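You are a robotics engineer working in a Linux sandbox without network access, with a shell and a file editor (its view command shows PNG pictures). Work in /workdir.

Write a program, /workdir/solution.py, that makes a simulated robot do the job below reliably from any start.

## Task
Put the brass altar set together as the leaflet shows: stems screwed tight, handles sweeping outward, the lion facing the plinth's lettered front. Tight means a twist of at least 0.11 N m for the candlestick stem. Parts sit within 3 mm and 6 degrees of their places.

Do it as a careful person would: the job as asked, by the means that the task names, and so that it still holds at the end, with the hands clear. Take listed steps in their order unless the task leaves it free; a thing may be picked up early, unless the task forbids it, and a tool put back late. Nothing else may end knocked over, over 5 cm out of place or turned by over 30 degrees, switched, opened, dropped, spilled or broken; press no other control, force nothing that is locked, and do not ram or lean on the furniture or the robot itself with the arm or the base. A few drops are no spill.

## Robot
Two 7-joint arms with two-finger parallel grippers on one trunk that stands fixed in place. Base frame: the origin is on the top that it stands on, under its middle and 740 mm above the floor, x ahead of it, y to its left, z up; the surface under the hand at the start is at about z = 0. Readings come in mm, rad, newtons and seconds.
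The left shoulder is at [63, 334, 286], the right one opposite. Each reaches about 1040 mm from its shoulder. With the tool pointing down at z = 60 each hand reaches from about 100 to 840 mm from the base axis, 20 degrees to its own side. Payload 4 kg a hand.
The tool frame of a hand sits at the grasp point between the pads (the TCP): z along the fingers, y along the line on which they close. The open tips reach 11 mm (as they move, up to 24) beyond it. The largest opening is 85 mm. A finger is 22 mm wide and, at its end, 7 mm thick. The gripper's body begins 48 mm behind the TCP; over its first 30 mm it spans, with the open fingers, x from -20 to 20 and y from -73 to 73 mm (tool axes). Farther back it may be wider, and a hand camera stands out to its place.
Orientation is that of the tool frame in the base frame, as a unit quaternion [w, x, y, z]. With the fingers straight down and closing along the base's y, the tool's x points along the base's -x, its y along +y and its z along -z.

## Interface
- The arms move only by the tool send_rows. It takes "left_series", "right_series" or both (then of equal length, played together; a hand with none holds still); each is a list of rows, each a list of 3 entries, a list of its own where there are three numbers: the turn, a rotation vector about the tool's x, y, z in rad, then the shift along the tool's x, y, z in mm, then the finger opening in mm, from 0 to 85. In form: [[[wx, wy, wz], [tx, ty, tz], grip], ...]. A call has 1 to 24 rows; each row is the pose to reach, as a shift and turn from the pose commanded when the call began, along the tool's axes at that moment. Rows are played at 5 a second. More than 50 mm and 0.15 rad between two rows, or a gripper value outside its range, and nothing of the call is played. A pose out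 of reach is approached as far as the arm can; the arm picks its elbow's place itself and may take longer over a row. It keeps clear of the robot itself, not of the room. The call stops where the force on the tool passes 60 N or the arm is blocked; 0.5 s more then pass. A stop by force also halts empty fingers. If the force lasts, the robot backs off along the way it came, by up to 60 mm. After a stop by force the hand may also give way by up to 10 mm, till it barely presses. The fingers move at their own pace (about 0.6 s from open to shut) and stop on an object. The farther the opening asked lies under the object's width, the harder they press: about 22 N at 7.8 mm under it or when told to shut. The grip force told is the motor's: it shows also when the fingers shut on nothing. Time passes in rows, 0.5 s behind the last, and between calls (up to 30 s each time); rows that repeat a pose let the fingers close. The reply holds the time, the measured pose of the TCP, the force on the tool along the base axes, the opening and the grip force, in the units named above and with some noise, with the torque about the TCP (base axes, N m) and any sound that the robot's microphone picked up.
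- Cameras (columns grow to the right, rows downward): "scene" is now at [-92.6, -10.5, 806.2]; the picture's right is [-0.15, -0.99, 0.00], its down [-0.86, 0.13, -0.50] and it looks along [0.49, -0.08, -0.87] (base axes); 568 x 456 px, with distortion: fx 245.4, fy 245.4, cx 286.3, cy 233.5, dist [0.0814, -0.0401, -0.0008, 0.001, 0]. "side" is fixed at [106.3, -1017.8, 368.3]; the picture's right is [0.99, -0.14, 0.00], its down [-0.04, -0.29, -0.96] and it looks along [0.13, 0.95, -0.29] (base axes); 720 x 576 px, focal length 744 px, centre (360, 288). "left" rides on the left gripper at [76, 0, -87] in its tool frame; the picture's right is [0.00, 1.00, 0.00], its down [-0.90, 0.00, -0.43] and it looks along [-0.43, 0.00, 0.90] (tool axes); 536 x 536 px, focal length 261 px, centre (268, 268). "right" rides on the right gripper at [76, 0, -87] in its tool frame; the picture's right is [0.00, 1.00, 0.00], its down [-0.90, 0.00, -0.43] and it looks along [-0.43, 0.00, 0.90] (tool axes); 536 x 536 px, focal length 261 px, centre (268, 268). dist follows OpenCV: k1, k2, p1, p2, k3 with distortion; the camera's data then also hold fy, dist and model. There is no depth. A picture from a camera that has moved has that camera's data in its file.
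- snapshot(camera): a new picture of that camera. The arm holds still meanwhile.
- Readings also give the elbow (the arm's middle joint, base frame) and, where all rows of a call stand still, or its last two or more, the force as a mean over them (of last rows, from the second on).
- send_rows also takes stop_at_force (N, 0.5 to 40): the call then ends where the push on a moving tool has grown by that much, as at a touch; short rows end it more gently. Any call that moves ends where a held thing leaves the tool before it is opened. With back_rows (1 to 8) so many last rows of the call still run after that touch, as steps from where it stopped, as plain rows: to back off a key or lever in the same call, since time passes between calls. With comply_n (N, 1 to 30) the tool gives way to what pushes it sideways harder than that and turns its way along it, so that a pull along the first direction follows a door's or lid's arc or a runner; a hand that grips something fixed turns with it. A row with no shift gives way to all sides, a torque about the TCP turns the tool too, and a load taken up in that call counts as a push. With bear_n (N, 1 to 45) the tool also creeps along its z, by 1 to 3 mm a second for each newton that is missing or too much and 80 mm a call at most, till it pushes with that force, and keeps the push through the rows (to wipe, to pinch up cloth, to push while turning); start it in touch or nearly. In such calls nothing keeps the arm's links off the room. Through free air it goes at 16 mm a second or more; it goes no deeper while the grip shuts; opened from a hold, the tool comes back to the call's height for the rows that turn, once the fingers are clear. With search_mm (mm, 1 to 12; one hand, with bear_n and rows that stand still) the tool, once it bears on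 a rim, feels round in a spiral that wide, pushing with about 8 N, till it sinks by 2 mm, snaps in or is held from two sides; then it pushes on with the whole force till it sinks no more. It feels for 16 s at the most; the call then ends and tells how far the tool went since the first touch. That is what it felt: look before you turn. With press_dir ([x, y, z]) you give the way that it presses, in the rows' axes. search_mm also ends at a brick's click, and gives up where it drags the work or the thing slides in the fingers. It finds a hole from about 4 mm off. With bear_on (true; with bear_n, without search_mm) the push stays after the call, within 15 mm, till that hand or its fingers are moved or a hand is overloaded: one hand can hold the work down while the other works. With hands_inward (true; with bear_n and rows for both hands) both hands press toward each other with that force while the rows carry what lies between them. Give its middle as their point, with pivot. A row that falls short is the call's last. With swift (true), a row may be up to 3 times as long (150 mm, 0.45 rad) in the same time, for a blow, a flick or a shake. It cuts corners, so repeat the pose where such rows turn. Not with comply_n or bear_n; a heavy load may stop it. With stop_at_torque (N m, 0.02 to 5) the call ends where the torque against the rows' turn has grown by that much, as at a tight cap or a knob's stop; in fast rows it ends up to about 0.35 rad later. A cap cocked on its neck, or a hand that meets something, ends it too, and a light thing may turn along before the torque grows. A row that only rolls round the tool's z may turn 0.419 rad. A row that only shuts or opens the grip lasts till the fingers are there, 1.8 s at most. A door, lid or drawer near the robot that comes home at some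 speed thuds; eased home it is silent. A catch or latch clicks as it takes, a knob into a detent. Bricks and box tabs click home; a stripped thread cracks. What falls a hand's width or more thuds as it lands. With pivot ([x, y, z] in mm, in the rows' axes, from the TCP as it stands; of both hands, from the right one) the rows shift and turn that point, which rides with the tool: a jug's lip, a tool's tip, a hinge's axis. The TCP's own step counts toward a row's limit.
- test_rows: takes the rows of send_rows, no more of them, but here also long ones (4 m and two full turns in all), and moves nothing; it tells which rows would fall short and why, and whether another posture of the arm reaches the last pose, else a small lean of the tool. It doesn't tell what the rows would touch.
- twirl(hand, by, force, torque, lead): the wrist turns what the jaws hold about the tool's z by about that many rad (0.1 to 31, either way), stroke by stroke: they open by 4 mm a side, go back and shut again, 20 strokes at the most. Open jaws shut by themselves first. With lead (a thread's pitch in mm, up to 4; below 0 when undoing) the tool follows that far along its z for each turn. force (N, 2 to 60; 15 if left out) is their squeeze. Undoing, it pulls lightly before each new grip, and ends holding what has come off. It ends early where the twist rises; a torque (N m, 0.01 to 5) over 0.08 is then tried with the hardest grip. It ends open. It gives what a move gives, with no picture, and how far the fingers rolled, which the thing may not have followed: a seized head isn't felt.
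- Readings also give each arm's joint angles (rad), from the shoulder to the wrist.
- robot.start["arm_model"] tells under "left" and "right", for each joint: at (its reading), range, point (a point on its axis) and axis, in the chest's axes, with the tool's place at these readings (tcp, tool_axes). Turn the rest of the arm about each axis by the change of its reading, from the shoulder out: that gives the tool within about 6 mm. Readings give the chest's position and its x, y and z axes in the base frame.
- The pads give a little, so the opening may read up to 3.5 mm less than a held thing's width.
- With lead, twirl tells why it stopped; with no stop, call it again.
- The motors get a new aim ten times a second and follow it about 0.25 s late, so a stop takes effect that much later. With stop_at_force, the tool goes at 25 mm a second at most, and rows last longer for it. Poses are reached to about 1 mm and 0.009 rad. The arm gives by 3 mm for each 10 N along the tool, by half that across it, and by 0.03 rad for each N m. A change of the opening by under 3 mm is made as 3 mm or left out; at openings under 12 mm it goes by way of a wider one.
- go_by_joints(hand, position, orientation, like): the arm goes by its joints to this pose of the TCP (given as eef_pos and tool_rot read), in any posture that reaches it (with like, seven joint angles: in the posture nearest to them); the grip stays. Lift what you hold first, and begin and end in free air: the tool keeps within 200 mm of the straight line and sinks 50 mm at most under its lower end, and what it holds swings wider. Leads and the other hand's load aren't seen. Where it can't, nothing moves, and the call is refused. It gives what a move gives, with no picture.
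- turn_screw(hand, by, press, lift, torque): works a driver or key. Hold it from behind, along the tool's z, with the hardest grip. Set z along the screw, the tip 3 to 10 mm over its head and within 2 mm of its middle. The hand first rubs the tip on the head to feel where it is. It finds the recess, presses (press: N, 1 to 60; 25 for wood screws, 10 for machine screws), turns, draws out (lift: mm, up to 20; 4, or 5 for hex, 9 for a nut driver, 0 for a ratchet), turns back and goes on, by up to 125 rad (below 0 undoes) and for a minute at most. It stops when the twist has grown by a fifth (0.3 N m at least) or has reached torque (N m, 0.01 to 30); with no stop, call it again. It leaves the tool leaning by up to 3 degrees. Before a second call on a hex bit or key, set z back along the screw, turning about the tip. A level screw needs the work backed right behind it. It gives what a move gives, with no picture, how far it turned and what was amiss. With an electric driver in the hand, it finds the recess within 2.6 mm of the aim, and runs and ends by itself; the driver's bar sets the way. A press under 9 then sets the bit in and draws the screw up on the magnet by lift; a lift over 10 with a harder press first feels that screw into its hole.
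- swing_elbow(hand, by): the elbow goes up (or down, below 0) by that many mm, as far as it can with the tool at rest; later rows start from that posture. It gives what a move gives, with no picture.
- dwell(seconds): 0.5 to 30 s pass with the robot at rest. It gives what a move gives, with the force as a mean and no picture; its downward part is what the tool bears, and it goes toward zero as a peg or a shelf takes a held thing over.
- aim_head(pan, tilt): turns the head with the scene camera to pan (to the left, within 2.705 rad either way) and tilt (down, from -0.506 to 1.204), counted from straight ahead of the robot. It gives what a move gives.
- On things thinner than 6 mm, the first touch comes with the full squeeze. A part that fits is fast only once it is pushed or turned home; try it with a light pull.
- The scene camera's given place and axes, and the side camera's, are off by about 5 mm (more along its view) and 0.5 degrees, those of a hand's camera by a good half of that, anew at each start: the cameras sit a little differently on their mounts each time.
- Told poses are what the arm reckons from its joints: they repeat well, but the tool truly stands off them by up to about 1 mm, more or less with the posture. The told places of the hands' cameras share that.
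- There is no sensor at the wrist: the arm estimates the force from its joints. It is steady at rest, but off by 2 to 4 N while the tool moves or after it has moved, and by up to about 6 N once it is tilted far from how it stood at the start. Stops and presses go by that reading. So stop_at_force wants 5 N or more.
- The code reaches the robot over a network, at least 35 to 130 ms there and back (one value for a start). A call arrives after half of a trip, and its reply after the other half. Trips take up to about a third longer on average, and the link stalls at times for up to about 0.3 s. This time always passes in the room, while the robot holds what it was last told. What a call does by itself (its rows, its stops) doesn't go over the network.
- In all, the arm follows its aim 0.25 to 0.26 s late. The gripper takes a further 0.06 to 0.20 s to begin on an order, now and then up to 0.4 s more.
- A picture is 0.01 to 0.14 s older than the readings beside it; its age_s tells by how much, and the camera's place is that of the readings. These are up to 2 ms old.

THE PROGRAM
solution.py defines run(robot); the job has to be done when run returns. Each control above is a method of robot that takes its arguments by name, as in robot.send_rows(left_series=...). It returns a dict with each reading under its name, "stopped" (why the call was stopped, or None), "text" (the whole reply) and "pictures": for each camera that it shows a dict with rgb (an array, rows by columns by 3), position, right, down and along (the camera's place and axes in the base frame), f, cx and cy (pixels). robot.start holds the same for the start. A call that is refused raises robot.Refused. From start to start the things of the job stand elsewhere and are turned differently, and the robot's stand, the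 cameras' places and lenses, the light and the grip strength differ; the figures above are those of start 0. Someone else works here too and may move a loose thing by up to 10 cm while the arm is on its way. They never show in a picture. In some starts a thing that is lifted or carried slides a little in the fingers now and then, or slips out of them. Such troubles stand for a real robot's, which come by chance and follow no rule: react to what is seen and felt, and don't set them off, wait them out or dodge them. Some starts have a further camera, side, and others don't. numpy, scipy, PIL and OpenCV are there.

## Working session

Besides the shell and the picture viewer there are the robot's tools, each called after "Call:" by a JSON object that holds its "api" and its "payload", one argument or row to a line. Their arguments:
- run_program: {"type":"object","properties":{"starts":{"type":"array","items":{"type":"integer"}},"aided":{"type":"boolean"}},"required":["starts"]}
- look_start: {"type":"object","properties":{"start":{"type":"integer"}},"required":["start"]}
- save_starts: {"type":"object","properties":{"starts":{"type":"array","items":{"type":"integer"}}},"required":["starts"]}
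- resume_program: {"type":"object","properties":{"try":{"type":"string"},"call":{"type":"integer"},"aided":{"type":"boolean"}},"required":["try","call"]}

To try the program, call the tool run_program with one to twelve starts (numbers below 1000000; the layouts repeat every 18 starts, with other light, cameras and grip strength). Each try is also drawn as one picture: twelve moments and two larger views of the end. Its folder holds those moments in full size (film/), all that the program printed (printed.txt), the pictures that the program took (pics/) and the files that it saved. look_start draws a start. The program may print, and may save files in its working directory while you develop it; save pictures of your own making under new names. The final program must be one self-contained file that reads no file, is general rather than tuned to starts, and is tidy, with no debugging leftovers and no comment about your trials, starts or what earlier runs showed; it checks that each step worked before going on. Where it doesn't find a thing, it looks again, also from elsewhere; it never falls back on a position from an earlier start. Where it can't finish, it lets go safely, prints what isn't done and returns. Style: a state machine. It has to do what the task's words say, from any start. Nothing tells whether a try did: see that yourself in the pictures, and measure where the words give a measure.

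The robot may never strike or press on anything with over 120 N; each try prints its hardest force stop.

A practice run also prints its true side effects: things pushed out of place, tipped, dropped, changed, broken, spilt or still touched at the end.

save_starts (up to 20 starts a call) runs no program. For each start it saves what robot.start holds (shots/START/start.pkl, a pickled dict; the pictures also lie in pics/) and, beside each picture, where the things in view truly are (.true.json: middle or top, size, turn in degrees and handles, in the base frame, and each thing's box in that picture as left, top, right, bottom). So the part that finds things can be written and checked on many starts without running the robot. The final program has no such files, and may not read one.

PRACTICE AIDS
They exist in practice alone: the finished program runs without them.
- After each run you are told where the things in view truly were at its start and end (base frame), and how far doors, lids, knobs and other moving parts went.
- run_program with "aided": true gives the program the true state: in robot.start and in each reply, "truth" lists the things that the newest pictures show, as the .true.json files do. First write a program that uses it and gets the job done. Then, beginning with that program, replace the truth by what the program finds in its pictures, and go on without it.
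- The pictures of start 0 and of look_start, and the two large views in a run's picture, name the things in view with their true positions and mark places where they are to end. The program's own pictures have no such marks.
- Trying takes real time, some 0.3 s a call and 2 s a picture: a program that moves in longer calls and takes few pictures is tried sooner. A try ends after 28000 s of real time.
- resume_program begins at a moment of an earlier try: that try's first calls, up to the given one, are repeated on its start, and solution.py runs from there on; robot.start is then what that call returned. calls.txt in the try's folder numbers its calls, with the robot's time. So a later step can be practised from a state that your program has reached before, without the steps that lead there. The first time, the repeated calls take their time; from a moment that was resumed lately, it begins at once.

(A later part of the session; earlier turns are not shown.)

```bash
cd /workdir && cp -r src src_046 && cat src/e_motion.py
```

```text
# ---------------------------------------------------------------- obstacles and arms

FLIGHT_HEIGHT, CARRY_HEIGHT, CARRY_MARGIN, ROW_TURN = 335.0, 28.0, 20.0, 0.13
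POLE = np.array([-5.0, 0.0])


class Setback(Exception):
    """A step didn't go as it should; the part is looked for and taken again."""


def column(x, y, radius, bottom, top):
    a, z = np.meshgrid(np.arange(0, 2 * np.pi, 16 / radius), np.arange(bottom, top, 16))
    return np.c_[x + radius * np.cos(a.ravel()), y + radius * np.sin(a.ravel()), z.ravel()]


class Gripper:
    """The hand at one opening, with what it holds, for measuring gaps to clouds of points."""

    def __init__(self, opening, load=None):
        boxes = hand_boxes(opening)
        if load is not None:
            boxes.append((load.local @ pose(load.shape.middle), (load.shape.high - load.shape.low) / 2))
        self.frames = np.array([T for T, _ in boxes])
        self.halves = np.array([half for _, half in boxes])
        signs = np.array(list(itertools.product((-1, 1), repeat=3)))
        self.corners = np.vstack([place(T, signs * half) for T, half in boxes])
        self.low, self.high = self.corners.min(0), self.corners.max(0)

    def gap(self, tool, cloud, limit=40.0):
        """The smallest gap to the points, up to limit."""
        local = place(inverse(tool), cloud)
        local = local[((local > self.low - limit) & (local < self.high + limit)).all(1)]
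        if not len(local):
            return limit
        inside = (local[None] - self.frames[:, None, :3, 3]) @ self.frames[:, :3, :3]
        return min(limit, norm(np.maximum(np.abs(inside) - self.halves[:, None], 0)).min())

    def clearance(self, tool, cloud):
        """The smallest gap to the points or the table."""
        return min(self.gap(tool, cloud), self.lowest(tool))

    def lowest(self, tool, skip=0):
        """The height of the lowest corner, leaving out so many of the first boxes."""
        return (self.corners[8 * skip:] @ tool[2, :3]).min() + tool[2, 3]


class Arm:
    """One arm: its readings, its reach, and the calls that move it. It is the base of the thing that it holds."""

    bases = ()

    def __init__(self, robot, name):
        self.robot, self.name = robot, name
        model, chest = robot.start["arm_model"][name], np.array(robot.start["chest position"])
        joints = np.array(model["point"])
        self.shoulder = chest + [*joints[0, :2], joints[1, 2]]
        self.upper, self.fore, self.wrist = norm(np.diff([*joints[[1, 3, 5]], model["tcp"]], axis=0))
        self.signs = np.resize([np.sign(np.dot(model["axis"][6], model["tool_axes"][2])), 1], 7)
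        self.side = np.sign(self.shoulder[1])
        self.read(robot.start)
        self.aim, self.opening = self.T, 85.0
        self.mount, self.offsets, self.parked = np.eye(4), [], False

    def read(self, reply):
        def value(key):
            return np.array(reply[f"{self.name}_{key}"], float)

        self.T = pose(value("eef_pos"), Rotation.from_quat(np.roll(value("tool_rot"), -1)).as_matrix())
        self.joints, self.elbow, self.force, self.torque = map(value, ("joint angles", "elbow", "force", "torque"))
        self.width, self.squeeze = float(value("gripper_width")), float(value("grip_force"))
        self.stopped = reply["stopped"]
        self.short = any("out of reach" in key for key in reply)

    def look(self):
        """A picture from the hand's camera. Its pose also gives the tool's more finely than the readings do."""
        picture = self.robot.snapshot(camera=self.name)["pictures"][self.name]
        self.offsets.append(picture["position"] - (self.T @ CAMERA)[:3, 3])
        picture = dict(picture, position=picture["position"] - np.median(self.offsets, axis=0))
        self.T = camera_pose(picture) @ inverse(CAMERA)
        return View(picture, self.mount, hand_screens(self.T, self.width))

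    def rows(self, poses, opening):
        rows, turn = [], np.zeros(3)
        for step in inverse(self.aim) @ np.array(poses):
            short = turn_of(step)
            turn = min(short, short - 2 * np.pi * unit(short), key=lambda vector: norm(vector - turn))
            rows.append([turn.tolist(), step[:3, 3].tolist(), float(opening)])
        return {f"{self.name}_series": rows}

    def play(self, poses, opening=None, **options):
        """Send one call of rows; tells whether it ran to its end."""
        self.opening = self.opening if opening is None else opening
        self.parked = False
        reply = self.robot.send_rows(**self.rows(poses, self.opening), **options)
        self.read(reply)
        yielded = "now the measured one" in reply["text"] or self.short or self.stopped
        self.aim = self.T if yielded or distance(self.T, poses[-1]) > 6 else poses[-1]
        return not (self.stopped or self.short)

    def follow(self, path, step=32.0, **options):
        """Go through poses in even rows; tells whether the last was reached without a stop."""
        poses = subdivide([self.aim, *path], step, ROW_TURN)
        return all(self.play(poses[i:i + 22], **options) for i in range(0, len(poses), 22))

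    def move(self, path, **options):
        if not self.follow(path, **options):
            raise Setback(f"the {self.name} hand was stopped: {self.stopped or 'out of reach'}")

    def rise(self):
        if self.aim[2, 3] < FLIGHT_HEIGHT - 1:
            self.follow([raised(self.aim, FLIGHT_HEIGHT)])

    def set_fingers(self, opening):
        self.play([self.aim] * 5, float(np.clip(opening, 0, 85)))

    def twirl(self, by, torque, lead):
        """Turn what the fingers hold along a thread; gives how far they rolled."""
        reply = self.robot.twirl(hand=self.name, by=by, force=8, torque=torque, lead=lead)
        self.read(reply)
        self.aim, self.opening = self.T, self.width
        return reply["fingers rolled"]

    def can_follow(self, path):
        """Ask the controller whether it would get through these poses."""
        poses = [path[i] for i in np.unique(np.linspace(0, len(path) - 1, 24).round().astype(int))]
        try:
            return "fall short" not in self.robot.test_rows(**self.rows(poses, self.opening))["text"]
        except self.robot.Refused:
            return False

    def take_first(self, paths, step=32.0):
        """Follow the first of the paths that the controller accepts; tells whether the arm got to its end."""
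        path = next(filter(self.can_follow, itertools.islice(paths, 8)), None)
        if path is None:
            return False
        poses = subdivide([self.aim, *path], step, ROW_TURN)
        while poses:
            count = 10 if self.elbow[2] > 580 else 4
            if not self.play(poses[:count]):
                if self.stopped:
                    raise Setback(f"the {self.name} hand was stopped: {self.stopped}")
                return False
            poses = poses[count:]
            self.lift_elbow()
        return True

    def lift_elbow(self):
        """As the tool turns, the controller lets the elbow sink toward the leaflets; bring it up again."""
        sag = self.shoulder[2] + self.upper * np.cos(self.angles(self.T)[0][1]) - self.elbow[2]
        if sag > 35:
            with contextlib.suppress(self.robot.Refused):
                self.read(self.robot.swing_elbow(hand=self.name, by=sag))

    def posture(self, position, way):
        """With the elbow up: the first six joint angles, the wrist's span, and the tool's axes with the last at 0."""
        wrist = position - self.wrist * way
        span = norm(wrist - self.shoulder)
        out = (wrist - self.shoulder) / span
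        bearing = np.arctan2(out[1], out[0])
        corners = np.arccos(np.clip([(self.upper ** 2 + span ** 2 - self.fore ** 2) / (2 * self.upper * span),
                                     (span ** 2 - self.upper ** 2 - self.fore ** 2) / (2 * self.upper * self.fore)], -1, 1))
        lift, elbow = np.arccos(out[2]) - corners[0], corners[1]
        forearm = about_z(bearing) @ about_y(lift + elbow)
        x, y, z = way @ forearm
        twist, bend = np.arctan2(y, x), np.arccos(np.clip(z, -1, 1))
        axes = forearm @ about_z(twist) @ about_y(bend) * [-1, -1, 1]
        return np.array([-bearing, lift, 0, elbow, twist, bend]), span, axes

    def before(self, y, roll):
        """A pose high up before the robot, as near to y as is easy, with the tool down and the wrist at a roll."""
        position = np.array([340, self.side * np.clip(self.side * y, -150, 600), FLIGHT_HEIGHT])
        return pose(position, self.posture(position, -UP)[2]) @ spin(z=np.clip(roll, -2.8, 2.8))

    def angles(self, tool):
        """The joint angles of that posture, as a left arm counts them, and the wrist's span from the shoulder."""
        angles, span, axes = self.posture(tool[:3, 3], tool[:3, 2])
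        return np.append(angles, yaw_of(axes.T @ tool[:3, :3])), span

    def strain(self, tool):
        """A cost for nearing the arm's limits, or the head's pole with its links; infinite beyond them.

        The wrist must not get near to straight, where the controller would drop the elbow and flip the wrist over.
        """
        (*_, twist, bend, roll), span = self.angles(tool)
        wrist, pole = (tool[:3, 3] - self.wrist * tool[:3, 2] - self.shoulder)[:2], POLE - self.shoulder[:2]
        room = norm(pole - wrist * np.clip(pole @ wrist / (wrist @ wrist), 0, 1))
        crook = np.hypot(bend * np.cos(twist) + 0.55, bend * np.sin(twist)) - 0.72
        if not (250 < span < self.upper + self.fore - 6 and crook > 0 and bend < 1.98 and abs(twist) < 2.4
                and abs(roll) < 2.9 and room > 85):
            return np.inf
        excess = np.array([(285 - span) / 40, (span - 680) / 50, (0.22 - crook) / 0.18, (bend - 1.8) / 0.2,
                           (abs(roll) - 2.3) / 0.5, (125 - room) / 25])
        return (np.maximum(excess, 0) ** 2).sum() + 0.02 * roll ** 2 + 0.3 * (span / 700) ** 2

    def reaches(self, path):
        return all(np.isfinite(self.strain(T)) for T in path)

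    def arc(self, start, end, bow=0.0):
        """Poses from start to end that lead the wrist round the shoulder and keep its roll within range."""
        def polar(T):
            x, y, _ = T[:3, 3] - self.wrist * T[:3, 2] - self.shoulder
            return np.array([np.hypot(x, y), np.arctan2(y, x), T[2, 3], self.angles(T)[0][6]])

        a, b = polar(start), polar(end)
        tilt = swing(start[:3, 2], end[:3, 2])
        count = int(max(distance(start, end) / 35, abs(b[3] - a[3]) / 0.2, abs(b[1] - a[1]) / 0.12, norm(tilt) / 0.12)) + 1
        poses = []
        for t in np.arange(1, count) / count:
            radius, bearing, height, roll = a + t * (b - a) - [bow * np.sin(np.pi * t), 0, 0, 0]
            way = Rotation.from_rotvec(t * tilt).apply(start[:3, 2])
            position = self.shoulder + [radius * np.cos(bearing), radius * np.sin(bearing), 0] + self.wrist * way
            position[2] = height
            poses.append(pose(position, self.posture(position, way)[2]) @ spin(z=roll))
        return poses + [end]

    def fly(self, goal):
        """Go by the joints to a pose high above the table, ending with the elbow up. The search for a way can fail."""
        self.rise()
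        quaternion = np.roll(Rotation.from_matrix(goal[:3, :3]).as_quat(), 1)
        for _ in range(4):
            try:
                self.read(self.robot.go_by_joints(hand=self.name, position=goal[:3, 3].tolist(), orientation=quaternion.tolist(),
                                                  like=(self.signs * self.angles(goal)[0]).tolist()))
            except self.robot.Refused:
                self.unflip()
            else:
                self.aim, self.parked = goal if distance(self.T, goal) < 6 and not self.stopped else self.T, False
                return
        raise Setback(f"the {self.name} arm finds no way")

    def unflip(self):
        """If the wrist is bent the wrong way, swing the tool up past the forearm's line, and round that line down again."""
        twist, bend = (self.signs * self.joints)[4:6]
        if bend < 0:
            wrist = pose(self.aim[:3, 3] - self.wrist * self.aim[:3, 2])
            forearm = unit(wrist[:3, 3] - self.elbow)
            for turn in ((0.9 - bend) * unit(swing(self.aim[:3, 2], forearm)), -twist * forearm):
                self.follow([wrist @ pose(turn=t * turn) @ inverse(wrist) @ self.aim for t in np.linspace(0, 1, 12)])


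def subdivide(path, step, turn):
    """The poses of a path after its first, with more put in so that no step is too long."""
    poses = []
    for A, B in zip(path, path[1:]):
        rotation = turn_of(inverse(A) @ B)
        count = int(max(distance(A, B) / step, norm(rotation) / turn)) + 1
        poses += [pose(A[:3, 3] + t * (B - A)[:3, 3], (A @ pose(turn=t * rotation))[:3, :3])
                  for t in np.arange(1, count + 1) / count]
    return poses


def raised(T, height, way=UP):
    """A pose brought up to a height along a direction."""
    return pose(way * max(0.0, height - T[2, 3]) / max(way[2], 0.5)) @ T


def ascents(T, height, gripper, cloud):
    """Free straight paths from a pose up to a height; the later ones right the tool as it rises."""
    least = min(8.0, gripper.clearance(T, cloud) - 0.5)
    for share, way in itertools.product((0, 0.5, 1), (unit(UP - T[:3, 2]), UP, -T[:3, 2])):
        righted = pose(turn=share * swing(T[:3, 2], -UP)) @ T
        path = subdivide([T, pose(raised(T, height, way)[:3, 3], righted[:3, :3])], 20, 0.1)
        if all(gripper.clearance(step, cloud) >= least for step in path):
            yield path


def routes(arm, start, end, gripper, cloud, margins):
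    """Free paths from start to end: up, round the shoulder and down, else by way of a high pose before the robot.

    Those that keep the first of the margins come first, and of them the lowest.
    """
    def gap(T):
        return gripper.clearance(T, cloud)

    @functools.cache
    def top(index, height):
        return next(filter(arm.reaches, ascents((start, end)[index], height, gripper, cloud)), [None])[-1]

    def bridges(pairs, margin):
        for A, B in pairs:
            if A is not None and B is not None:
                ends = [(T, gap(T) - 0.5) for T in (A, B)]
                for bow in (0, 90, -90)[:1 if distance(A, B) < 120 else 3]:
                    over = arm.arc(A, B, bow)
                    wanted = (min(margin, *(least + 0.2 * distance(T, stop) for stop, least in ends)) for T in over)
                    if arm.reaches(over) and all(gap(T) >= least for T, least in zip(over, wanted)):
                        yield [A, *over]

    floor = min(start[2, 3], end[2, 3])
    heights = (floor, *np.arange(floor // 50 * 50 + 50, 420, 50))
    rolls = [arm.angles(T)[0][6] for T in (start, end)]
    hubs = [arm.before((start[1, 3] + end[1, 3]) / 2, roll) for roll in (np.mean(rolls), *rolls)]
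    for margin in margins:
        for path in bridges(((top(0, height), top(1, height)) for height in heights), margin):
            yield [*path, end]
        for hub in hubs:
            first = next(bridges(((top(0, height), hub) for height in heights), margin), None)
            second = next(bridges(((hub, top(1, height)) for height in heights), margin), None)
            if first and second:
                yield [*first, *second[1:], end]


def glides(start, end):
    """Straight paths from start to end on which a load tilts evenly, and turns the short way round or the long."""
    way, tilt = (end - start)[:3, 3], swing(start[:3, :3] @ end[2, :3], UP)
    short = yaw_of(end @ inverse(pose(turn=tilt) @ start))
    for yaw in (short, short - 2 * np.pi * np.sign(short)):
        count = int(max(norm(way) / 25, abs(yaw) / 0.2, norm(tilt) / 0.15)) + 2
        yield [pose(start[:3, 3] + t * way, (spin(z=t * yaw) @ pose(turn=t * tilt) @ start)[:3, :3])
               for t in np.arange(1, count + 1) / count]


def low_routes(arm, start, end, gripper, cloud):
    """Free paths on which a load keeps level and low, round things rather than over them, in case it slips.

    The lanes beside each straight path are searched for the lowest way.
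    """
    def allowed(T):
        return min(CARRY_MARGIN, *(least + 0.25 * norm((T - stop)[:2, 3]) for stop, least in ends))

    def cleared(T):
        T, wanted = lifted(T, CARRY_HEIGHT - gripper.lowest(T)), allowed(T)
        while T[2, 3] < FLIGHT_HEIGHT and (lack := wanted - gripper.gap(T, cloud, wanted)) > 0:
            T = lifted(T, lack + 5)
        return T if T[2, 3] < FLIGHT_HEIGHT and arm.reaches([T]) else None

    def extended(cost, path, T):
        return cost + distance(path[-1], T) * max(gripper.lowest(path[-1]), gripper.lowest(T)) ** 2, [*path, T]

    ends = [(T, gripper.gap(T, cloud) - 0.5) for T in (start, end)]
    aside = 30 * unit(np.cross(UP, (end - start)[:3, 3]))
    for line in glides(start, end):
        lanes = {0: (0.0, [start])}
        for i, middle in enumerate(line, 1):
            width, before, lanes = min(6, 2 * i, 2 * (len(line) - i)), lanes, {}
            for lane in range(-width, width + 1):
                feeders = [before[other] for other in before if abs(other - lane) <= 2]
                T = None if not feeders else end if i == len(line) else cleared(pose(lane * aside) @ middle)
                if T is not None:
                    lanes[lane] = min((extended(*feeder, T) for feeder in feeders), key=lambda entry: entry[0])
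        for (_, poses), extra in itertools.product(lanes.values(), (0, 12, 25)):
            heights = [max(T[2, 3] for T in poses[max(i - 1, 0):i + 2]) + extra for i in range(len(poses))]
            path = [start, *map(raised, poses, heights), end]
            if all(gripper.gap(T, cloud) > 0.6 * allowed(T) for T in subdivide(path, 12, 0.1)):
                yield path[1:]


def viewpoints(arm, spot, reach, cloud):
    """Three poses, if there are such, from which the hand's camera sees a spot from sides as different as can be."""
    def spread(choice):
        sights = unit(np.array([(T @ CAMERA)[:3, 3] for T in choice]) - spot)
        return norm(sights - np.roll(sights, 1, 0)).prod()

    hand = Gripper(arm.width)
    for back in reach + np.array([0, 50, 100]):
        poses = [pose(spot, (0, 0, bearing)) @ TOOL_DOWN @ spin(y=-pitch) @ shift(z=-back)
                 for bearing in np.arange(12) * np.pi / 6 for pitch in (0, 0.45)]
        poses = [T for T in poses if arm.strain(T) < 1.2 and hand.gap(T, cloud) > 22]
        if len(poses) >= 6:
            return sorted(max(itertools.combinations(poses, 3), key=spread), key=lambda T: arm.angles(T)[0][6])
    return []
```

```bash
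cd /workdir && cat src/f_plan.py
```

```text
# ---------------------------------------------------------------- seats, grasps and the choice among them

SPARES = (14.0, 7.0)        # how much wider than a part the fingers open, in the open and in a tight spot
STAND_OFFS = (90, 35, 0)    # how far back from a grasp the hand looks at the part
HOVERS = (32, 12)           # how far over a seat's entry the hand looks at it
SHORTFALL = 1.8             # how far over its place it lets go of a loose fit
RETREAT = 40                # how far it draws back from a part that it has let go
SHOVE = 50                  # how far it pushes a part that it can't get its fingers round
ALL_ROUND, ACROSS = np.arange(12) * np.pi / 6, (-np.pi / 2, np.pi / 2)

# Where a part can be held: a frame between the pads, the width there, how far the tips may pass it, the bearings of
# the hand about its z (at 0 the fingers close along its y), the least and most pitch from over its z, and a cost.
HOLDS = {
    "urn": [(shift(z=100.5), 52, 17, ALL_ROUND, (0, 2.4), 0),
            *((leg @ shift(z=10.4), 14, 8, ALL_ROUND, (1.3, 3.2), 3) for leg in LEGS)],
    "handle": [(shift(2, 0, 34), 12, 27, (0, np.pi), (0, 1.6), 0),
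               (pose((-0.95, 0, 29.3), (0, 0.18, 0)), 15, 6, ACROSS, (0.5, 1.1), 0),
               *((pose((x, 0, z), (0, slant, 0)), width, 4, ACROSS, (0.5, 2.7), cost) for x, z, slant, width, cost in (
                   (-1.5, 21, 0, 16.5, 1), (-1.1, 8, -0.17, 16.5, 1.3), (5.2, 41.7, 0.56, 20, 1.5),
                   (17, 52.7, 1.17, 16.2, 2.5), (0, -7, 0, 8, 3), (7.4, 24.8, 1.77, 73.5, 3)))],
    "lid": [(shift(0, -1.5, 52), 18.7, 24, ACROSS, (0, 2.4), 0), (shift(z=7.6), 53, 8, ALL_ROUND, (0, 2.4), 2)],
    "stem": [(shift(z=75), 21.8, 11, (0,), (0, 0), 0), (shift(z=37), 27, 9, (0,), (0, 2.7), 0)],
    "pan": [(shift(z=8.5), 54, 6.5, (0,), (0, 1.3), 0), (shift(z=6), 54, 6, (0,), (0, 3.2), 1)],
    "socket": [(shift(z=25), 26.8, 12, (0,), (0, 3.2), 0), (shift(z=15), 22.6, 6, (0,), (1.5, 3.2), 1)],
}

# Shallower ways to hold it: how far the tips pass the frame, how far it lies off the pads' middle, and a cost.
BITES = [(3, 0, 0.8), (5, 6.5, 1.2), (5, -6.5, 1.2), (3, 7.5, 2), (3, -7.5, 2), (2.4, 8.4, 2.3), (2.4, -8.4, 2.3)]

# The tilts (degrees) at which a part is set down for a better grasp, best first; from the middling ones it rights itself.
STAGES = {"urn": (0, 70, 90, 114), "handle": (), "lid": (0, 25), "stem": (0,), "pan": (0, 50, 65, 78), "socket": (0, 86)}


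class Seat:
    """A place for a part: at an offset from the thing in another seat, or on the table if there is none.

    The part enters it from above, depth mm before it is home. If it is free, the part may face any way.
    """

    def __init__(self, kind, under=None, offset=np.eye(4), depth=0.0, free=False, cost=0.0):
        self.kind, self.under, self.offset, self.depth, self.cost = kind, under, offset, depth, cost
        self.turns = TURNS if free else TURNS[:1]
        self.threaded = kind == "stem" and under is not None
        self.part, self.tried, self.tight = None, False, False

    @property
    def T(self):
        return self.offset if self.under is None else self.under.part.T @ self.offset

    def holds(self, part):
        """Whether a part sits in it, within what the task allows."""
        off = inverse(self.T) @ part.T
        angle = lean_of(off) if self.kind in ROUND else norm(turn_of(off))
        return norm(part.middle - place(self.T, part.shape.middle)) < 2.5 and angle < 0.06


def altar_seats(plinth):
    """The seats of the parts, in the leaflet's order."""
    urn = Seat("urn", plinth, shift(z=PLINTH_TOP - PIN_LENGTH), PIN_LENGTH)
    handles = [Seat("handle", urn, spin(z=turn) @ shift(LUG_X, 0, LUG_TOP), TENON_LENGTH) for turn in (0, np.pi)]
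    lid = Seat("lid", urn, shift(z=URN_TOP - PLUG_LENGTH), PLUG_LENGTH)
    stems = [Seat("stem", plinth, shift(x, 0, FOOT_TOP), STUD_LENGTH, True) for x in (-FOOT_X, FOOT_X)]
    pans = [Seat("pan", stem, shift(z=STEM_SHOULDER), PEG_LENGTH, True) for stem in stems]
    sockets = [Seat("socket", pan, shift(z=PAN_FLOOR), PEG_LENGTH - PAN_FLOOR, True) for pan in pans]
    return [urn, *handles, lid, *stems, *pans, *sockets]


def slot_seats(stand, parts):
    """The seats that the stand offers to a handle: its empty slots, facing any of four ways."""
    holder = Seat("stand")
    holder.part = stand
    return [Seat("handle", holder, inverse(stand.T) @ slot @ turn, TENON_LENGTH)
            for slot in empty_slots(stand.T, parts) for turn in QUARTERS]


class Grasp:
    """A pose of the tool in a part's frame, the point of the part between the pads, its width there, and the opening."""

    def __init__(self, T, point, width, opening, cost):
        self.T, self.point, self.width, self.opening, self.cost = T, point, width, opening, cost
        self.shut, self.open = gripper(width), gripper(opening)
        self.coaxial = T[2, 2] < -0.999 and norm(T[:2, 3]) < 0.1


@functools.cache
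def gripper(opening):
    return Gripper(opening)


@functools.cache
def grasps(kind):
    """The grasps of a part in which only the pads touch it, cheapest first: from deep ones to those with a pad's corner."""
    cloud, found = SHAPES[kind].cloud, []
    for frame, width, depth, bearings, (least, most), cost in HOLDS[kind]:
        pitches = [pitch for pitch in np.arange(-12, 13) * 0.26 if least <= abs(pitch) <= most]
        bites = [(depth, 0, 0), (0.6 * depth, 0, 0.3), *BITES]
        for bearing, pitch, (past, aside, surcharge) in itertools.product(bearings, pitches, bites):
            T = frame @ spin(z=bearing) @ TOOL_DOWN @ spin(y=pitch) @ shift(aside, 0, past - tip_reach(width))
            if gripper(width + 1.5).gap(T, cloud, 1) > 0.2:
                found += [Grasp(T, frame[:3, 3], width, min(width + spare, 85.0), cost + surcharge + 1.2 * rank)
                          for rank, spare in enumerate(SPARES) if gripper(width + spare).gap(T, cloud, 4) > 2.8]
    return sorted(found, key=lambda grasp: grasp.cost)


def cheapest(options, surcharge, best=(np.inf, None)):
    """The cost and the result of the cheapest option. Each is a pair of a cost and an item; surcharge gives the
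    rest of an item's cost and its result, and is only asked for items that can still beat the best so far."""
    for cost, item in sorted(options, key=lambda option: option[0]):
        if cost >= best[0]:
            break
        more, result = surcharge(item)
        if cost + more < best[0]:
            best = (cost + more, result)
    return best


def effort(arm, tool):
    lean = np.pi - lean_of(tool)
    return np.inf if lean > 1.15 else arm.strain(tool) + 1.5 * lean ** 2


def tightness(arm, grasp, tool, cloud, stand_off, swivel=False):
    """A cost for how near the hand comes to things, open on its own line and shut on the vertical."""
    checks = [(grasp.open, tool @ shift(z=-share * stand_off)) for share in (0, 0.25, 0.55, 1)]
    checks += [(grasp.shut, lifted(tool, height)) for height in (0, 25, 55)]
    if min(grasp.shut.lowest(tool), grasp.open.lowest(tool)) < 1.2 or not arm.reaches(T for _, T in checks):
        return np.inf
    if swivel:
        checks += [(grasp.open, tool @ turn) for turn in TURNS[::2]]
    gap = 14.0
    for hand, T in checks:
        gap = hand.gap(T, cloud, gap)
        if gap < 2:
            return np.inf
    return ((14 - gap) / 8) ** 2 + (max(0.0, 20 - grasp.open.lowest(tool, 2)) / 15) ** 2 * 0.2


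def landings(arm, grasp, grip, seats):
    """The options, with their costs, for bringing a part to one of the seats; grip is the tool's pose on the part."""
    places = [(seat, turn) for seat in seats if grasp.coaxial or not seat.threaded for turn in seat.turns]
    return [(seat.cost + effort(arm, seat.T @ turn @ grip), (seat, turn)) for seat, turn in places]


def best_landing(arm, grasp, grip, options, cloud, start=None):
    """The cost of the best of these options, and its seat with the part's turn in it.

    With the tool's start, those cost more that the arm can't get to on a straight path.
    """
    def surcharge(landing):
        seat, turn = landing
        tool = seat.T @ turn @ grip
        cost = tightness(arm, grasp, tool, cloud, RETREAT, seat.threaded)
        if start is not None and np.isfinite(cost):
            cost += 2.5 * (not any(map(arm.reaches, glides(start, lifted(tool, seat.depth + HOVERS[0])))))
        return cost, landing

    return cheapest(options, surcharge)


class Job:
    """One move of a part: the arm, the grasp, the tool's pose on the part, and the seats that it may go to.

    A part that is only pushed along has no seats, but the tool's stroke.
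    """

    def __init__(self, arm, part, grasp, grip, seats=(), stroke=None):
        self.arm, self.part, self.grasp, self.grip, self.seats, self.stroke = arm, part, grasp, grip, seats, stroke
        self.seat, self.turn, self.hold = None, None, grip
        self.tries, self.under_way, self.given_up = 0, False, False
        self.key = (arm.name, part.kind, *np.round(self.pick[:3, 1:3] * 2).ravel())

    @property
    def pick(self):
        return self.part.T @ self.grip

    @property
    def held(self):
        return self.part.base is self.arm

    @property
    def height(self):
        """How far the part is above its place in the seat."""
        return self.part.T[2, 3] - self.seat.T[2, 3]

    @property
    def swung(self):
        """Whether the part has turned in the fingers since its seat was chosen."""
        return lean_of(self.hold @ self.part.local) > 0.15

    def over(self, height):
        """The tool's pose with the held part so high over its seat's entry."""
        return lifted(self.seat.T @ self.turn @ inverse(self.part.local), self.seat.depth + height)

    def choose_seat(self, cloud):
        """Take the best seat for the way that the part now sits in the fingers; tells whether there is one."""
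        self.hold = inverse(self.part.local)
        options = landings(self.arm, self.grasp, self.hold, self.seats)
        landing = best_landing(self.arm, self.grasp, self.hold, options, cloud, self.arm.T)[1]
        self.seat, self.turn = landing or (None, None)
        return landing is not None


def best_job(arms, part, seats, cloud_for, setbacks):
    """The cost of the best way to take a part to one of the seats, and that job. Ways that went wrong cost more."""
    def options(tier):
        for arm, grasp in itertools.product(arms, tier):
            grips = [turn @ grasp.T for turn in (TURNS if part.kind in ROUND else TURNS[:1])]
            jobs = [Job(arm, part, grasp, grip, seats) for grip in grips if abs((part.T @ grip)[2, 1]) < 0.3]
            picks = [(effort(arm, job.pick) + 5 * job.pick[2, 1] ** 2 + 1.5 * setbacks[job.key], job) for job in jobs]
            floor = min((cost for cost, _ in picks), default=np.inf)
            if floor + grasp.cost < best[0]:
                lands = landings(arm, grasp, grasp.T, seats)
                floor += min((cost for cost, _ in lands), default=np.inf)
                yield floor + grasp.cost, (floor, arm, grasp, picks, lands)

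    def surcharge(option):
        floor, arm, grasp, picks, lands = option
        pick, job = cheapest(picks, lambda job: (tightness(arm, grasp, job.pick, clouds[arm], STAND_OFFS[0]), job))
        land = best_landing(arm, grasp, grasp.T, lands, clouds[arm])[0] if job else np.inf
        return pick + land - floor, job

    best, clouds = (np.inf, None), {arm: cloud_for(arm, part) for arm in arms}
    for cost, tier in itertools.groupby(grasps(part.kind), key=lambda grasp: grasp.cost):
        if cost < best[0]:
            best = cheapest(options(tier), surcharge, best)
    return best


def best_shove(arm, part, cloud, setbacks):
    """The cost of the best way for an arm to push a part toward more room with shut fingers, and that job."""
    def options():
        for way in (turn[:3, 0] for turn in TURNS):
            gaps = [around.query(own + share * SHOVE * way)[0].min() for share in np.linspace(0, 1, 6)]
            if min(gaps) > min(gaps[0], 5) - 1:
                goal, across = part.middle + SHOVE * way, np.cross(UP, way)
                room = around.query([goal, goal + 60 * UP, goal + 150 * UP])[0].min()
                cost = (max(0.0, 130 - room) / 30) ** 2 + abs(goal[0] - 300) / 100
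                for rank, aside in enumerate(np.percentile((own - part.middle) @ across, (50, 15, 85))):
                    for ease, tool in tools:
                        yield cost + ease + min(rank, 1), (pose(aside * across) @ tool, way)

    def surcharge(option):
        tool, way = option
        back = next(back for back in range(10, 400, 4) if fist.shut.gap(pose(-back * way) @ tool, own, 6) > 5)
        start, stroke = pose(-back * way) @ tool, (SHOVE + 5) * way
        job = Job(arm, part, fist, inverse(part.T) @ start, stroke=stroke)
        cost = tightness(arm, fist, start, everything, STAND_OFFS[0]) + 1.5 * setbacks[job.key]
        if np.isfinite(cost):
            cost += max(tightness(arm, fist, pose(share * stroke) @ start, cloud, RETREAT) for share in (0.3, 0.65, 1))
        return cost, job

    own, around = place(part.T, part.shape.cloud), cKDTree(cloud[cloud[:, 2] > part.bottom + 2])
    fist, everything = Grasp(np.eye(4), part.shape.middle, 0.0, 0.0, 0.0), np.vstack([cloud, own])
    tools = [pose(part.middle, (0, 0, bearing)) @ TOOL_DOWN @ spin(y=lean) @ roll @ shift(z=-tip_reach(0))
             for bearing, lean, roll in itertools.product(ALL_ROUND, (0, 0.45, 0.9), QUARTERS) if lean or roll is QUARTERS[0]]
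    tools = [(effort(arm, tool), lifted(tool, part.bottom + 3 - fist.shut.lowest(tool))) for tool in tools]
    return cheapest(options(), surcharge)


def stages(part):
    """The poses in which a part may be set down on the table, best first; if it lies tipped over, last as it is.

    A handle that lies on its edge is easier to take once it has toppled onto its face.
    """
    x, y, _ = -part.T[2, :3]
    tilt, bearing = np.degrees([lean_of(part.T), np.arctan2(y, x)])
    if tilt < 20:
        return rests(part.kind, STAGES[part.kind] or (55, 0))
    on_edge = part.kind == "handle" and abs(part.T[2, 1]) < 0.5
    toppling = rests(part.kind, (tilt,), (bearing - 45, bearing + 45) if on_edge else ())
    return [*rests(part.kind, STAGES[part.kind], (bearing,)), *toppling, *rests(part.kind, (tilt,), (bearing,))]


def table_seats(part, rest, arms, cloud, count=8):
    """Places on the table for a part in such a pose, where there is room to take it up again from over its top."""
    tilt = lean_of(rest)
    around, upright, seats = cKDTree(cloud), tilt < 0.01, []
    for x, y, turn in itertools.product(range(180, 421, 30), range(-450, 451, 30), TURNS[:1] if upright else TURNS[::2]):
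        T = shift(x, y) @ turn @ rest
        middle, way = place(T, part.shape.middle), -(turn @ spin(y=min(tilt / 2, 0.95)))[:3, 2]
        room = around.query([middle, middle - 110 * way, middle - 220 * way])[0] - [part.shape.radius, 50, 50]
        if room.min() > 10:
            ease = min(effort(arm, pose(middle, arm.posture(middle, way)[2])) for arm in arms)
            cost = 2 * ease + norm(part.middle[:2] - (x, y)) / 500 + (max(0.0, 60 - room.min()) / 40) ** 2
            seats.append(Seat(part.kind, offset=T, free=upright or part.kind in ROUND, cost=cost))
    chosen = []
    for seat in sorted(seats, key=lambda seat: seat.cost):
        if len(chosen) < count and np.isfinite(seat.cost) and all(distance(seat.T, other.T) > 70 for other in chosen):
            chosen.append(seat)
    return chosen
```

```bash
cd /workdir && cat src/d_vision.py | head -330
```

```text
# ---------------------------------------------------------------- pictures and edge fitting

class Thing:
    """A shape at a pose. If it has a base (what it sits in or on, or is held by), it moves with that."""

    def __init__(self, kind, T, base=None, shape=None):
        self.kind, self.shape = kind, shape or SHAPES[kind]
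        self.put(T, base)

    def put(self, T, base=None):
        self.base, self.T = base, T

    @property
    def T(self):
        return self.local if self.base is None else self.base.T @ self.local

    @T.setter
    def T(self, T):
        self.local = T if self.base is None else inverse(self.base.T) @ T

    @property
    def bases(self):
        return [] if self.base is None else [self.base, *self.base.bases]

    @property
    def middle(self):
        return place(self.T, self.shape.middle)

    @property
    def bottom(self):
        return place(self.T, self.shape.points)[:, 2].min()

    @property
    def level(self):
        """Whether it stands on the table, upright or on its head."""
        return abs(self.T[2, 2]) > 0.997 and abs(self.bottom) < 4


def besides(things, thing):
    return [other for other in things if other is not thing]


def brass_parts(things):
    """Those of the things that are of brass; of the plinth, its feet."""
    return [Thing("feet", thing.T) if thing.kind == "plinth" else thing
            for thing in things if thing.kind not in ("leaflet", "stand")]


def camera_pose(picture):
    axes = np.array([picture["right"], picture["down"], picture["along"]], float).T
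    return pose(picture["position"], Rotation.from_matrix(axes).as_matrix())


class View:
    """One picture, with the pose of its camera (x right, y down, z along the view)."""

    def __init__(self, picture, mount=None, screens=()):
        rgb = np.ascontiguousarray(picture["rgb"][..., :3])
        self.f, self.centre = picture["f"], np.array([picture["cx"], picture["cy"]]) - 0.5
        if picture.get("dist") is not None:
            K = np.array([[self.f, 0, self.centre[0]], [0, picture.get("fy", self.f), self.centre[1]], [0, 0, 1]])
            rgb = cv2.undistort(rgb, K, np.array(picture["dist"], float), None, K * [1, self.f / K[1, 1], 1] ** np.eye(3))
        self.told = camera_pose(picture)
        self.mount = np.eye(4) if mount is None else mount
        self.screens = list(screens)
        self.size = np.array(rgb.shape[1::-1])
        self.colour = rgb.astype(np.float32) / self.white(rgb)
        red, green, blue = cv2.split(cv2.GaussianBlur(self.colour, (0, 0), 0.7))
        self.yellow = (green - blue) / (red + green + blue + 0.06)
        self.redness = (red - green) / (red + green + blue + 0.06)
        self.screened = self.silhouette(self.screens)
        self.yellowish = (self.yellow > 0.075) & (self.redness < 0.09 + 0.9 * self.yellow) & ~self.screened

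    @staticmethod
    def white(rgb):
        """The colour of the table's top: the usual one among the bright and nearly grey pixels."""
        pixels = rgb[::4, ::4].reshape(-1, 3).astype(np.float32)
        grey = pixels[np.ptp(pixels, axis=1) < 0.22 * pixels.max(1) + 1]
        if len(grey) < 50:
            return np.float32([170, 170, 170])
        level = grey.sum(1)
        return np.maximum(np.median(grey[level >= 0.75 * np.percentile(level, 97)], axis=0), 40)

    @property
    def T(self):
        return self.told @ self.mount

    def project(self, points):
        """Pixels and depths of points."""
        local = place(inverse(self.T), points)
        return self.f * local[..., :2] / np.maximum(local[..., 2:], 1.0) + self.centre, local[..., 2]

    def inside(self, pixels, border=0):
        return ((pixels >= border) & (pixels <= self.size - 1 - border)).all(-1)

    def ground(self, pixels, height):
        """Where the rays through pixels meet a level plane."""
        local = (np.asarray(pixels, float) - self.centre) / self.f
        rays = np.concatenate([local, np.ones_like(local[..., :1])], -1) @ self.T[:3, :3].T
        return self.T[:3, 3] + rays * (height - self.T[2, 3]) / np.minimum(rays[..., 2:], -1e-3)

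    def silhouette(self, things, corner=(0, 0), size=None):
        """Mask of things in the picture, or in a window of it."""
        mask = np.zeros(tuple(self.size if size is None else size)[::-1], np.uint8)
        for thing in things:
            slabs = thing.shape.slabs
            pixels, depth = self.project(place(thing.T, np.vstack(slabs)))
            pixels = np.clip((pixels - corner) * 8, -8e4, 8e4).round().astype(np.int32)
            start = 0
            for slab in slabs:
                span = slice(start, start + len(slab))
                start += len(slab)
                if depth[span].max() > 10:
                    cv2.fillConvexPoly(mask, cv2.convexHull(pixels[span]), 1, cv2.LINE_8, 3)
        return mask.astype(bool)

    def brass(self, things):
        """Mask of what is yellow enough for brass; over the wooden stand, if it is among the things, more is asked."""
        wood = grown(self.silhouette(thing for thing in things if thing.kind == "stand"), 3)
        return self.yellowish & (~wood | (self.yellow > 0.12))

    def hidden(self, points, things):
        """Which points lie behind any of the things."""
        eye = self.T[:3, 3]
        rays = points - eye
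        lengths = norm(rays)
        hidden = np.zeros(len(points), bool)
        for thing in things:
            to_middle = thing.middle - eye
            near = np.flatnonzero(~hidden & (norm(np.cross(rays, to_middle)) < thing.shape.radius * lengths))
            if not len(near):
                continue
            back = inverse(thing.T)
            corners = thing.shape.corners - place(back, eye)
            offsets = (thing.shape.normals * corners[:, 0]).sum(1)
            corners, normals, offsets = corners[offsets < 0], thing.shape.normals[offsets < 0], offsets[offsets < 0]
            ways = (unit(rays[near]) @ thing.T[:3, :3]).astype(np.float32)
            within = np.ones((len(near), len(corners)), bool)
            for i in range(3):
                within &= ways @ np.cross(corners[:, i], corners[:, i - 1]).T.astype(np.float32) >= 0
            ray, face = np.nonzero(within)
            reach = offsets[face] / np.minimum((ways[ray] * normals[face]).sum(1), -1e-9)
            hidden[near[ray[reach < lengths[near[ray]] - 1.0]]] = True
        return hidden

    def edges(self, thing, others=(), gap=2.5):
        """Indices of a thing's edge points that show in this picture, about gap pixels apart."""
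        shape = thing.shape
        eye = place(inverse(thing.T), self.T[:3, 3])
        front = ((eye - shape.corners[:, 0]) * shape.normals).sum(1) > 0
        facing = front[shape.edge_sides].sum(1)
        index = np.flatnonzero((facing == 1) | ((facing == 2) & shape.edge_sharp))
        points = place(thing.T, shape.edge_points[index])
        pixels, depth = self.project(points)
        across = norm(np.cross(unit(shape.edge_points[index] - eye), shape.edge_ways[index]))
        keep = np.flatnonzero(self.inside(pixels, 4) & (depth > 25) & (across > 0.25))
        keep = keep[np.unique(np.round(pixels[keep] / gap) @ [1, 4096], return_index=True)[1]]
        return index[keep[~self.hidden(points[keep], [thing, *others, *self.screens])]]

    def match(self, thing, index, reach, masks=None):
        """Look across each edge point for an edge in the picture, up to reach pixels away.

        With masks (of the thing, and of other brass), only the outline counts, and only where yellow ends.
        Gives the points, how far off the edges lie (pixels), how that changes as a point moves, a weight,
        and the edges' normals in the picture.
        """
        points = place(thing.T, thing.shape.edge_points[index])
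        pixels, depth = self.project(points)
        ways = unit(self.project(points + 0.1 * thing.shape.edge_ways[index] @ thing.T[:3, :3].T)[0] - pixels)
        normals = ways[:, ::-1] * [1, -1]
        steps = np.arange(-reach - 1.5, reach + 1.6, 0.5)

        def across(image, offsets):
            grids = [(pixels + side * ways)[:, None] + offsets[:, None] * normals[:, None] for side in (-1, 0, 1)]
            return sum(cv2.remap(image, grid.astype(np.float32), None, cv2.INTER_CUBIC,
                                 borderMode=cv2.BORDER_REPLICATE) for grid in grids) / 3

        if masks is None:
            profile = across(self.colour, steps)
            slope, faint = norm(profile[:, 2:] - profile[:, :-2]), 0.05
        else:
            own, other = (across(mask, np.array([-2.0, 2.0])) > 0.5 for mask in masks)
            outward = (own[:, 0].astype(int) - own[:, 1]) * ~(other & ~own).any(1)
            profile = across(self.yellow, steps) * outward[:, None]
            slope, faint = np.maximum(profile[:, :-2] - profile[:, 2:], 0), 0.015
        slope = (slope[:, :-2] + 2 * slope[:, 1:-1] + slope[:, 2:]) / 4
        before, here, after, steps = slope[:, :-2], slope[:, 1:-1], slope[:, 2:], steps[3:-3]
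        merit = ((here >= before) & (here > after)) * here / (here + 1.6 * faint) * np.exp(-(steps / reach) ** 2)
        rows, best = np.arange(len(index)), merit.argmax(1)
        before, here, after = before[rows, best], here[rows, best], after[rows, best]
        misses = steps[best] + 0.25 * (before - after) / np.minimum(before - 2 * here + after, -1e-6)
        weights = np.where(merit[rows, best] > 0, here ** 2 / (here ** 2 + faint ** 2), 0)
        towards = (normals * (pixels - self.centre)).sum(1, keepdims=True)
        slopes = np.hstack([normals * self.f, -towards]) / depth[:, None] @ self.T[:3, :3].T
        return points, np.where(weights > 0, misses, reach), slopes, weights, normals

    def contrast(self, thing, others=()):
        """How much more brass a thing's silhouette is than the band around it, and how much of it is in view."""
        centre, depth = self.project(thing.middle)
        reach = 1.5 * thing.shape.radius * self.f / max(depth, 30) + 6
        corner, end = np.clip([centre - reach, centre + reach], 0, self.size).astype(int)
        if (end - corner).min() < 4:
            return 0.0, 0.0
        window = np.s_[corner[1]:end[1], corner[0]:end[0]]
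        mask = self.silhouette([thing], corner, end - corner)
        seen = ~self.screened[window] & ~grown(self.silhouette(brass_parts(others), corner, end - corner), 1)
        inner, band = ~grown(~mask, 1) & seen, grown(mask, 4) & ~grown(mask, 1) & seen
        if min(inner.sum(), band.sum()) < 12:
            return 0.0, 0.0
        brass = self.brass(others)[window]
        return brass[inner].mean() - brass[band].mean(), np.sqrt(inner.sum()) * seen[mask].mean()


def grown(mask, pixels):
    disc = cv2.getStructuringElement(cv2.MORPH_ELLIPSE, (2 * pixels + 1,) * 2)
    return cv2.dilate(mask.astype(np.uint8), disc).astype(bool)


# How far a thing is expected to turn about three axes and to shift along them, and the reaches of a fit's rounds.
FIXED = (1e-4,) * 6
ON_TABLE = (1e-4, 1e-4, 0.5, 20, 20, 0.4)
TUMBLED = (0.06, 0.06, 0.5, 20, 20, 2)
LEANING = (0.25, 0.25, 0.5, 20, 20, 12)
IN_PLACE = (0.004, 0.004, 0.006, 0.3, 0.3, 0.2)
NUDGED = (1e-4, 1e-4, 0.01, 1.5, 1.5, 0.4)
TURNED = (0.004, 0.004, 0.1, 0.3, 0.3, 0.2)
ASKEW = (0.06, 0.06, 0.06, 2, 2, 2)
COCKED = (0.15, 0.15, 0.1, 4, 4, 3)
ANYWAY = (0.4, 0.4, 0.4, 6, 6, 6)
IN_FINGERS = (0.01, 0.015, 0.02, 0.25, 0.3, 0.35)
SHAKEN = (0.025, 0.05, 0.025, 0.6, 0.35, 1.5)
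COARSE, MEDIUM, FINE = (12, 8, 5, 3, 2, 1.5, 1.5), (5, 3, 2, 1.5, 1.5), (3, 2, 1.5, 1.5)


def fit(thing, views, freedom=ON_TABLE, reaches=FINE, others=(), axes=np.eye(3), mount=None):
    """Move a thing until its edges lie on the pictures' edges; gives the share of its edges that then match.

    The others hide parts of it, and those that ride on it count with it. With mount, the correction to the pose
    of the views' camera is adjusted too, in place. Edges of all directions weigh alike in the share.
    """
    stiffness = np.diag(np.array([*freedom, 0.008, 0.008, 0.008, 4, 4, 4][:6 if mount is None else 12]) ** -2.0)
    if thing.kind in ROUND:
        stiffness[:3, :3] += 1e4 * np.outer(thing.T[:3, 2] @ axes, thing.T[:3, 2] @ axes)
    moved = np.zeros(len(stiffness))
    everything = [thing, *besides(others, thing)]
    group = [other for other in everything if other is thing or thing in other.bases]
    for count, reach in enumerate(reaches):
        if count == 0 or reaches[count - 1] >= 3:
            shown = [(view, member, view.edges(member, besides(everything, member))) for view in views for member in group]
            shown = [entry for entry in shown if len(entry[2]) >= 8]
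            if not shown:
                return 0.0
        centre, matches = thing.middle, []
        for view, member, index in shown:
            masks = None
            if reach > 3 and member.kind != "plinth":
                masks = [view.silhouette(things).astype(np.float32)
                         for things in ([member], brass_parts(besides(everything, member)))]
            points, miss, slopes, weight, normal = view.match(member, index, reach, masks)
            row = [np.cross(points - centre, slopes) @ axes, slopes @ axes]
            if mount is not None:
                camera = view.T
                row += [-np.cross(points - camera[:3, 3], slopes) @ camera[:3, :3], -slopes @ camera[:3, :3]]
            matches.append((np.hstack(row), miss, weight, normal))
        rows, misses, weights, normals = map(np.concatenate, zip(*matches))
        step = np.zeros(len(moved))
        for scale in (0.7, 0.4, 0.25):
            trust = weights / (1 + ((misses - rows @ step) / (scale * reach)) ** 2) ** 2 / max(1, reach / 2) ** 2
            weighted = rows.T * trust
            step = np.linalg.solve(weighted @ rows + stiffness, weighted @ misses - stiffness @ moved)
        moved += step
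        thing.T = pose(centre + axes @ step[3:6], axes @ step[:3]) @ pose(-centre) @ thing.T
        if mount is not None:
            mount[:] = mount @ pose(step[9:], step[6:9])
    hits = (np.abs(misses - rows @ step) < 0.8) * np.minimum(1, 2 * weights)
    return np.sqrt(max(0.0, np.linalg.det(normals.T * hits @ normals)) / np.linalg.det(normals.T @ normals + np.eye(2)))


def nearest_views(thing, views, count=5):
    views = [view for view in views if view.inside(view.project(thing.middle)[0], 6)]
    return sorted(views, key=lambda view: norm(view.T[:3, 3] - thing.middle))[:count]


def contrast(thing, views, others):
    """How much more brass than its surroundings a thing is in the pictures; high if they can't tell."""
    contrasts = [view.contrast(thing, besides(others, thing)) for view in nearest_views(thing, views)]
    values, weights = np.transpose([*contrasts, (0.7, 2.0)])
    return max(0.0, np.average(values, weights=weights))


def evidence(thing, views, others=(), freedom=None):
    """Fit a guess and tell how well the pictures bear it out, from 0 to 1. Unusual poses count a little less."""
    freedom = freedom or (ON_TABLE if thing.level else TUMBLED)
    share = fit(thing, nearest_views(thing, views), freedom, COARSE, others)
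    oddness = (ON_TABLE, TUMBLED, LEANING).index(freedom) + (thing.T[2, 2] < -0.9) + max(0.0, -thing.bottom - 4)
    return np.sqrt(share) * contrast(thing, views, others) - 0.04 * oddness


def propped(score, thing, views, others):
    """A fitted guess's score and the guess, or better ones if it is taken to lean on something."""
    loose = Thing(thing.kind, thing.T)
    freedom = LEANING if len(nearest_views(thing, views)) > 1 else TUMBLED
    return max((score + 0.03, thing), (evidence(loose, views, others, freedom), loose), key=lambda entry: entry[0])


# ---------------------------------------------------------------- finding things

def resting(kind, T):
    """A pose turned as T, in which a part touches the table and has its middle over the origin."""
    shape, T = SHAPES[kind], pose(turn=T[:3, :3])
    return pose(-place(T, shape.middle) * [1, 1, 0] - place(T, shape.points)[:, 2].min() * UP) @ T


def rests(kind, tilts, bearings=(0,)):
    """Poses on the table of a part that is tipped over by the tilts toward the bearings (degrees)."""
    return [resting(kind, spin(y=tilt) @ spin(z=-bearing)) for tilt in np.radians(tilts) for bearing in np.radians(bearings)]


LAID_OUT = {kind: rests(kind, (0, 91) if kind == "stem" else (0,))
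            for kind in ("urn", "lid", "stem", "pan", "socket", "rack", "stand")}
FALLEN = {
    "urn": rests("urn", (90, 70, 114), (90, 270, 50, 130, 230, 310)) + rests("urn", (140,), (40, 140, 220, 320))
    + rests("urn", (180,)),
    "handle": rests("handle", (90,), (90, 270)) + rests("handle", (72,)) + rests("handle", (100,), (180,)),
    "lid": rests("lid", (108,), range(0, 360, 45)),
    "stem": rests("stem", (91,)),
    "pan": rests("pan", (180,)),
    "socket": rests("socket", (86, 180)),
}
```

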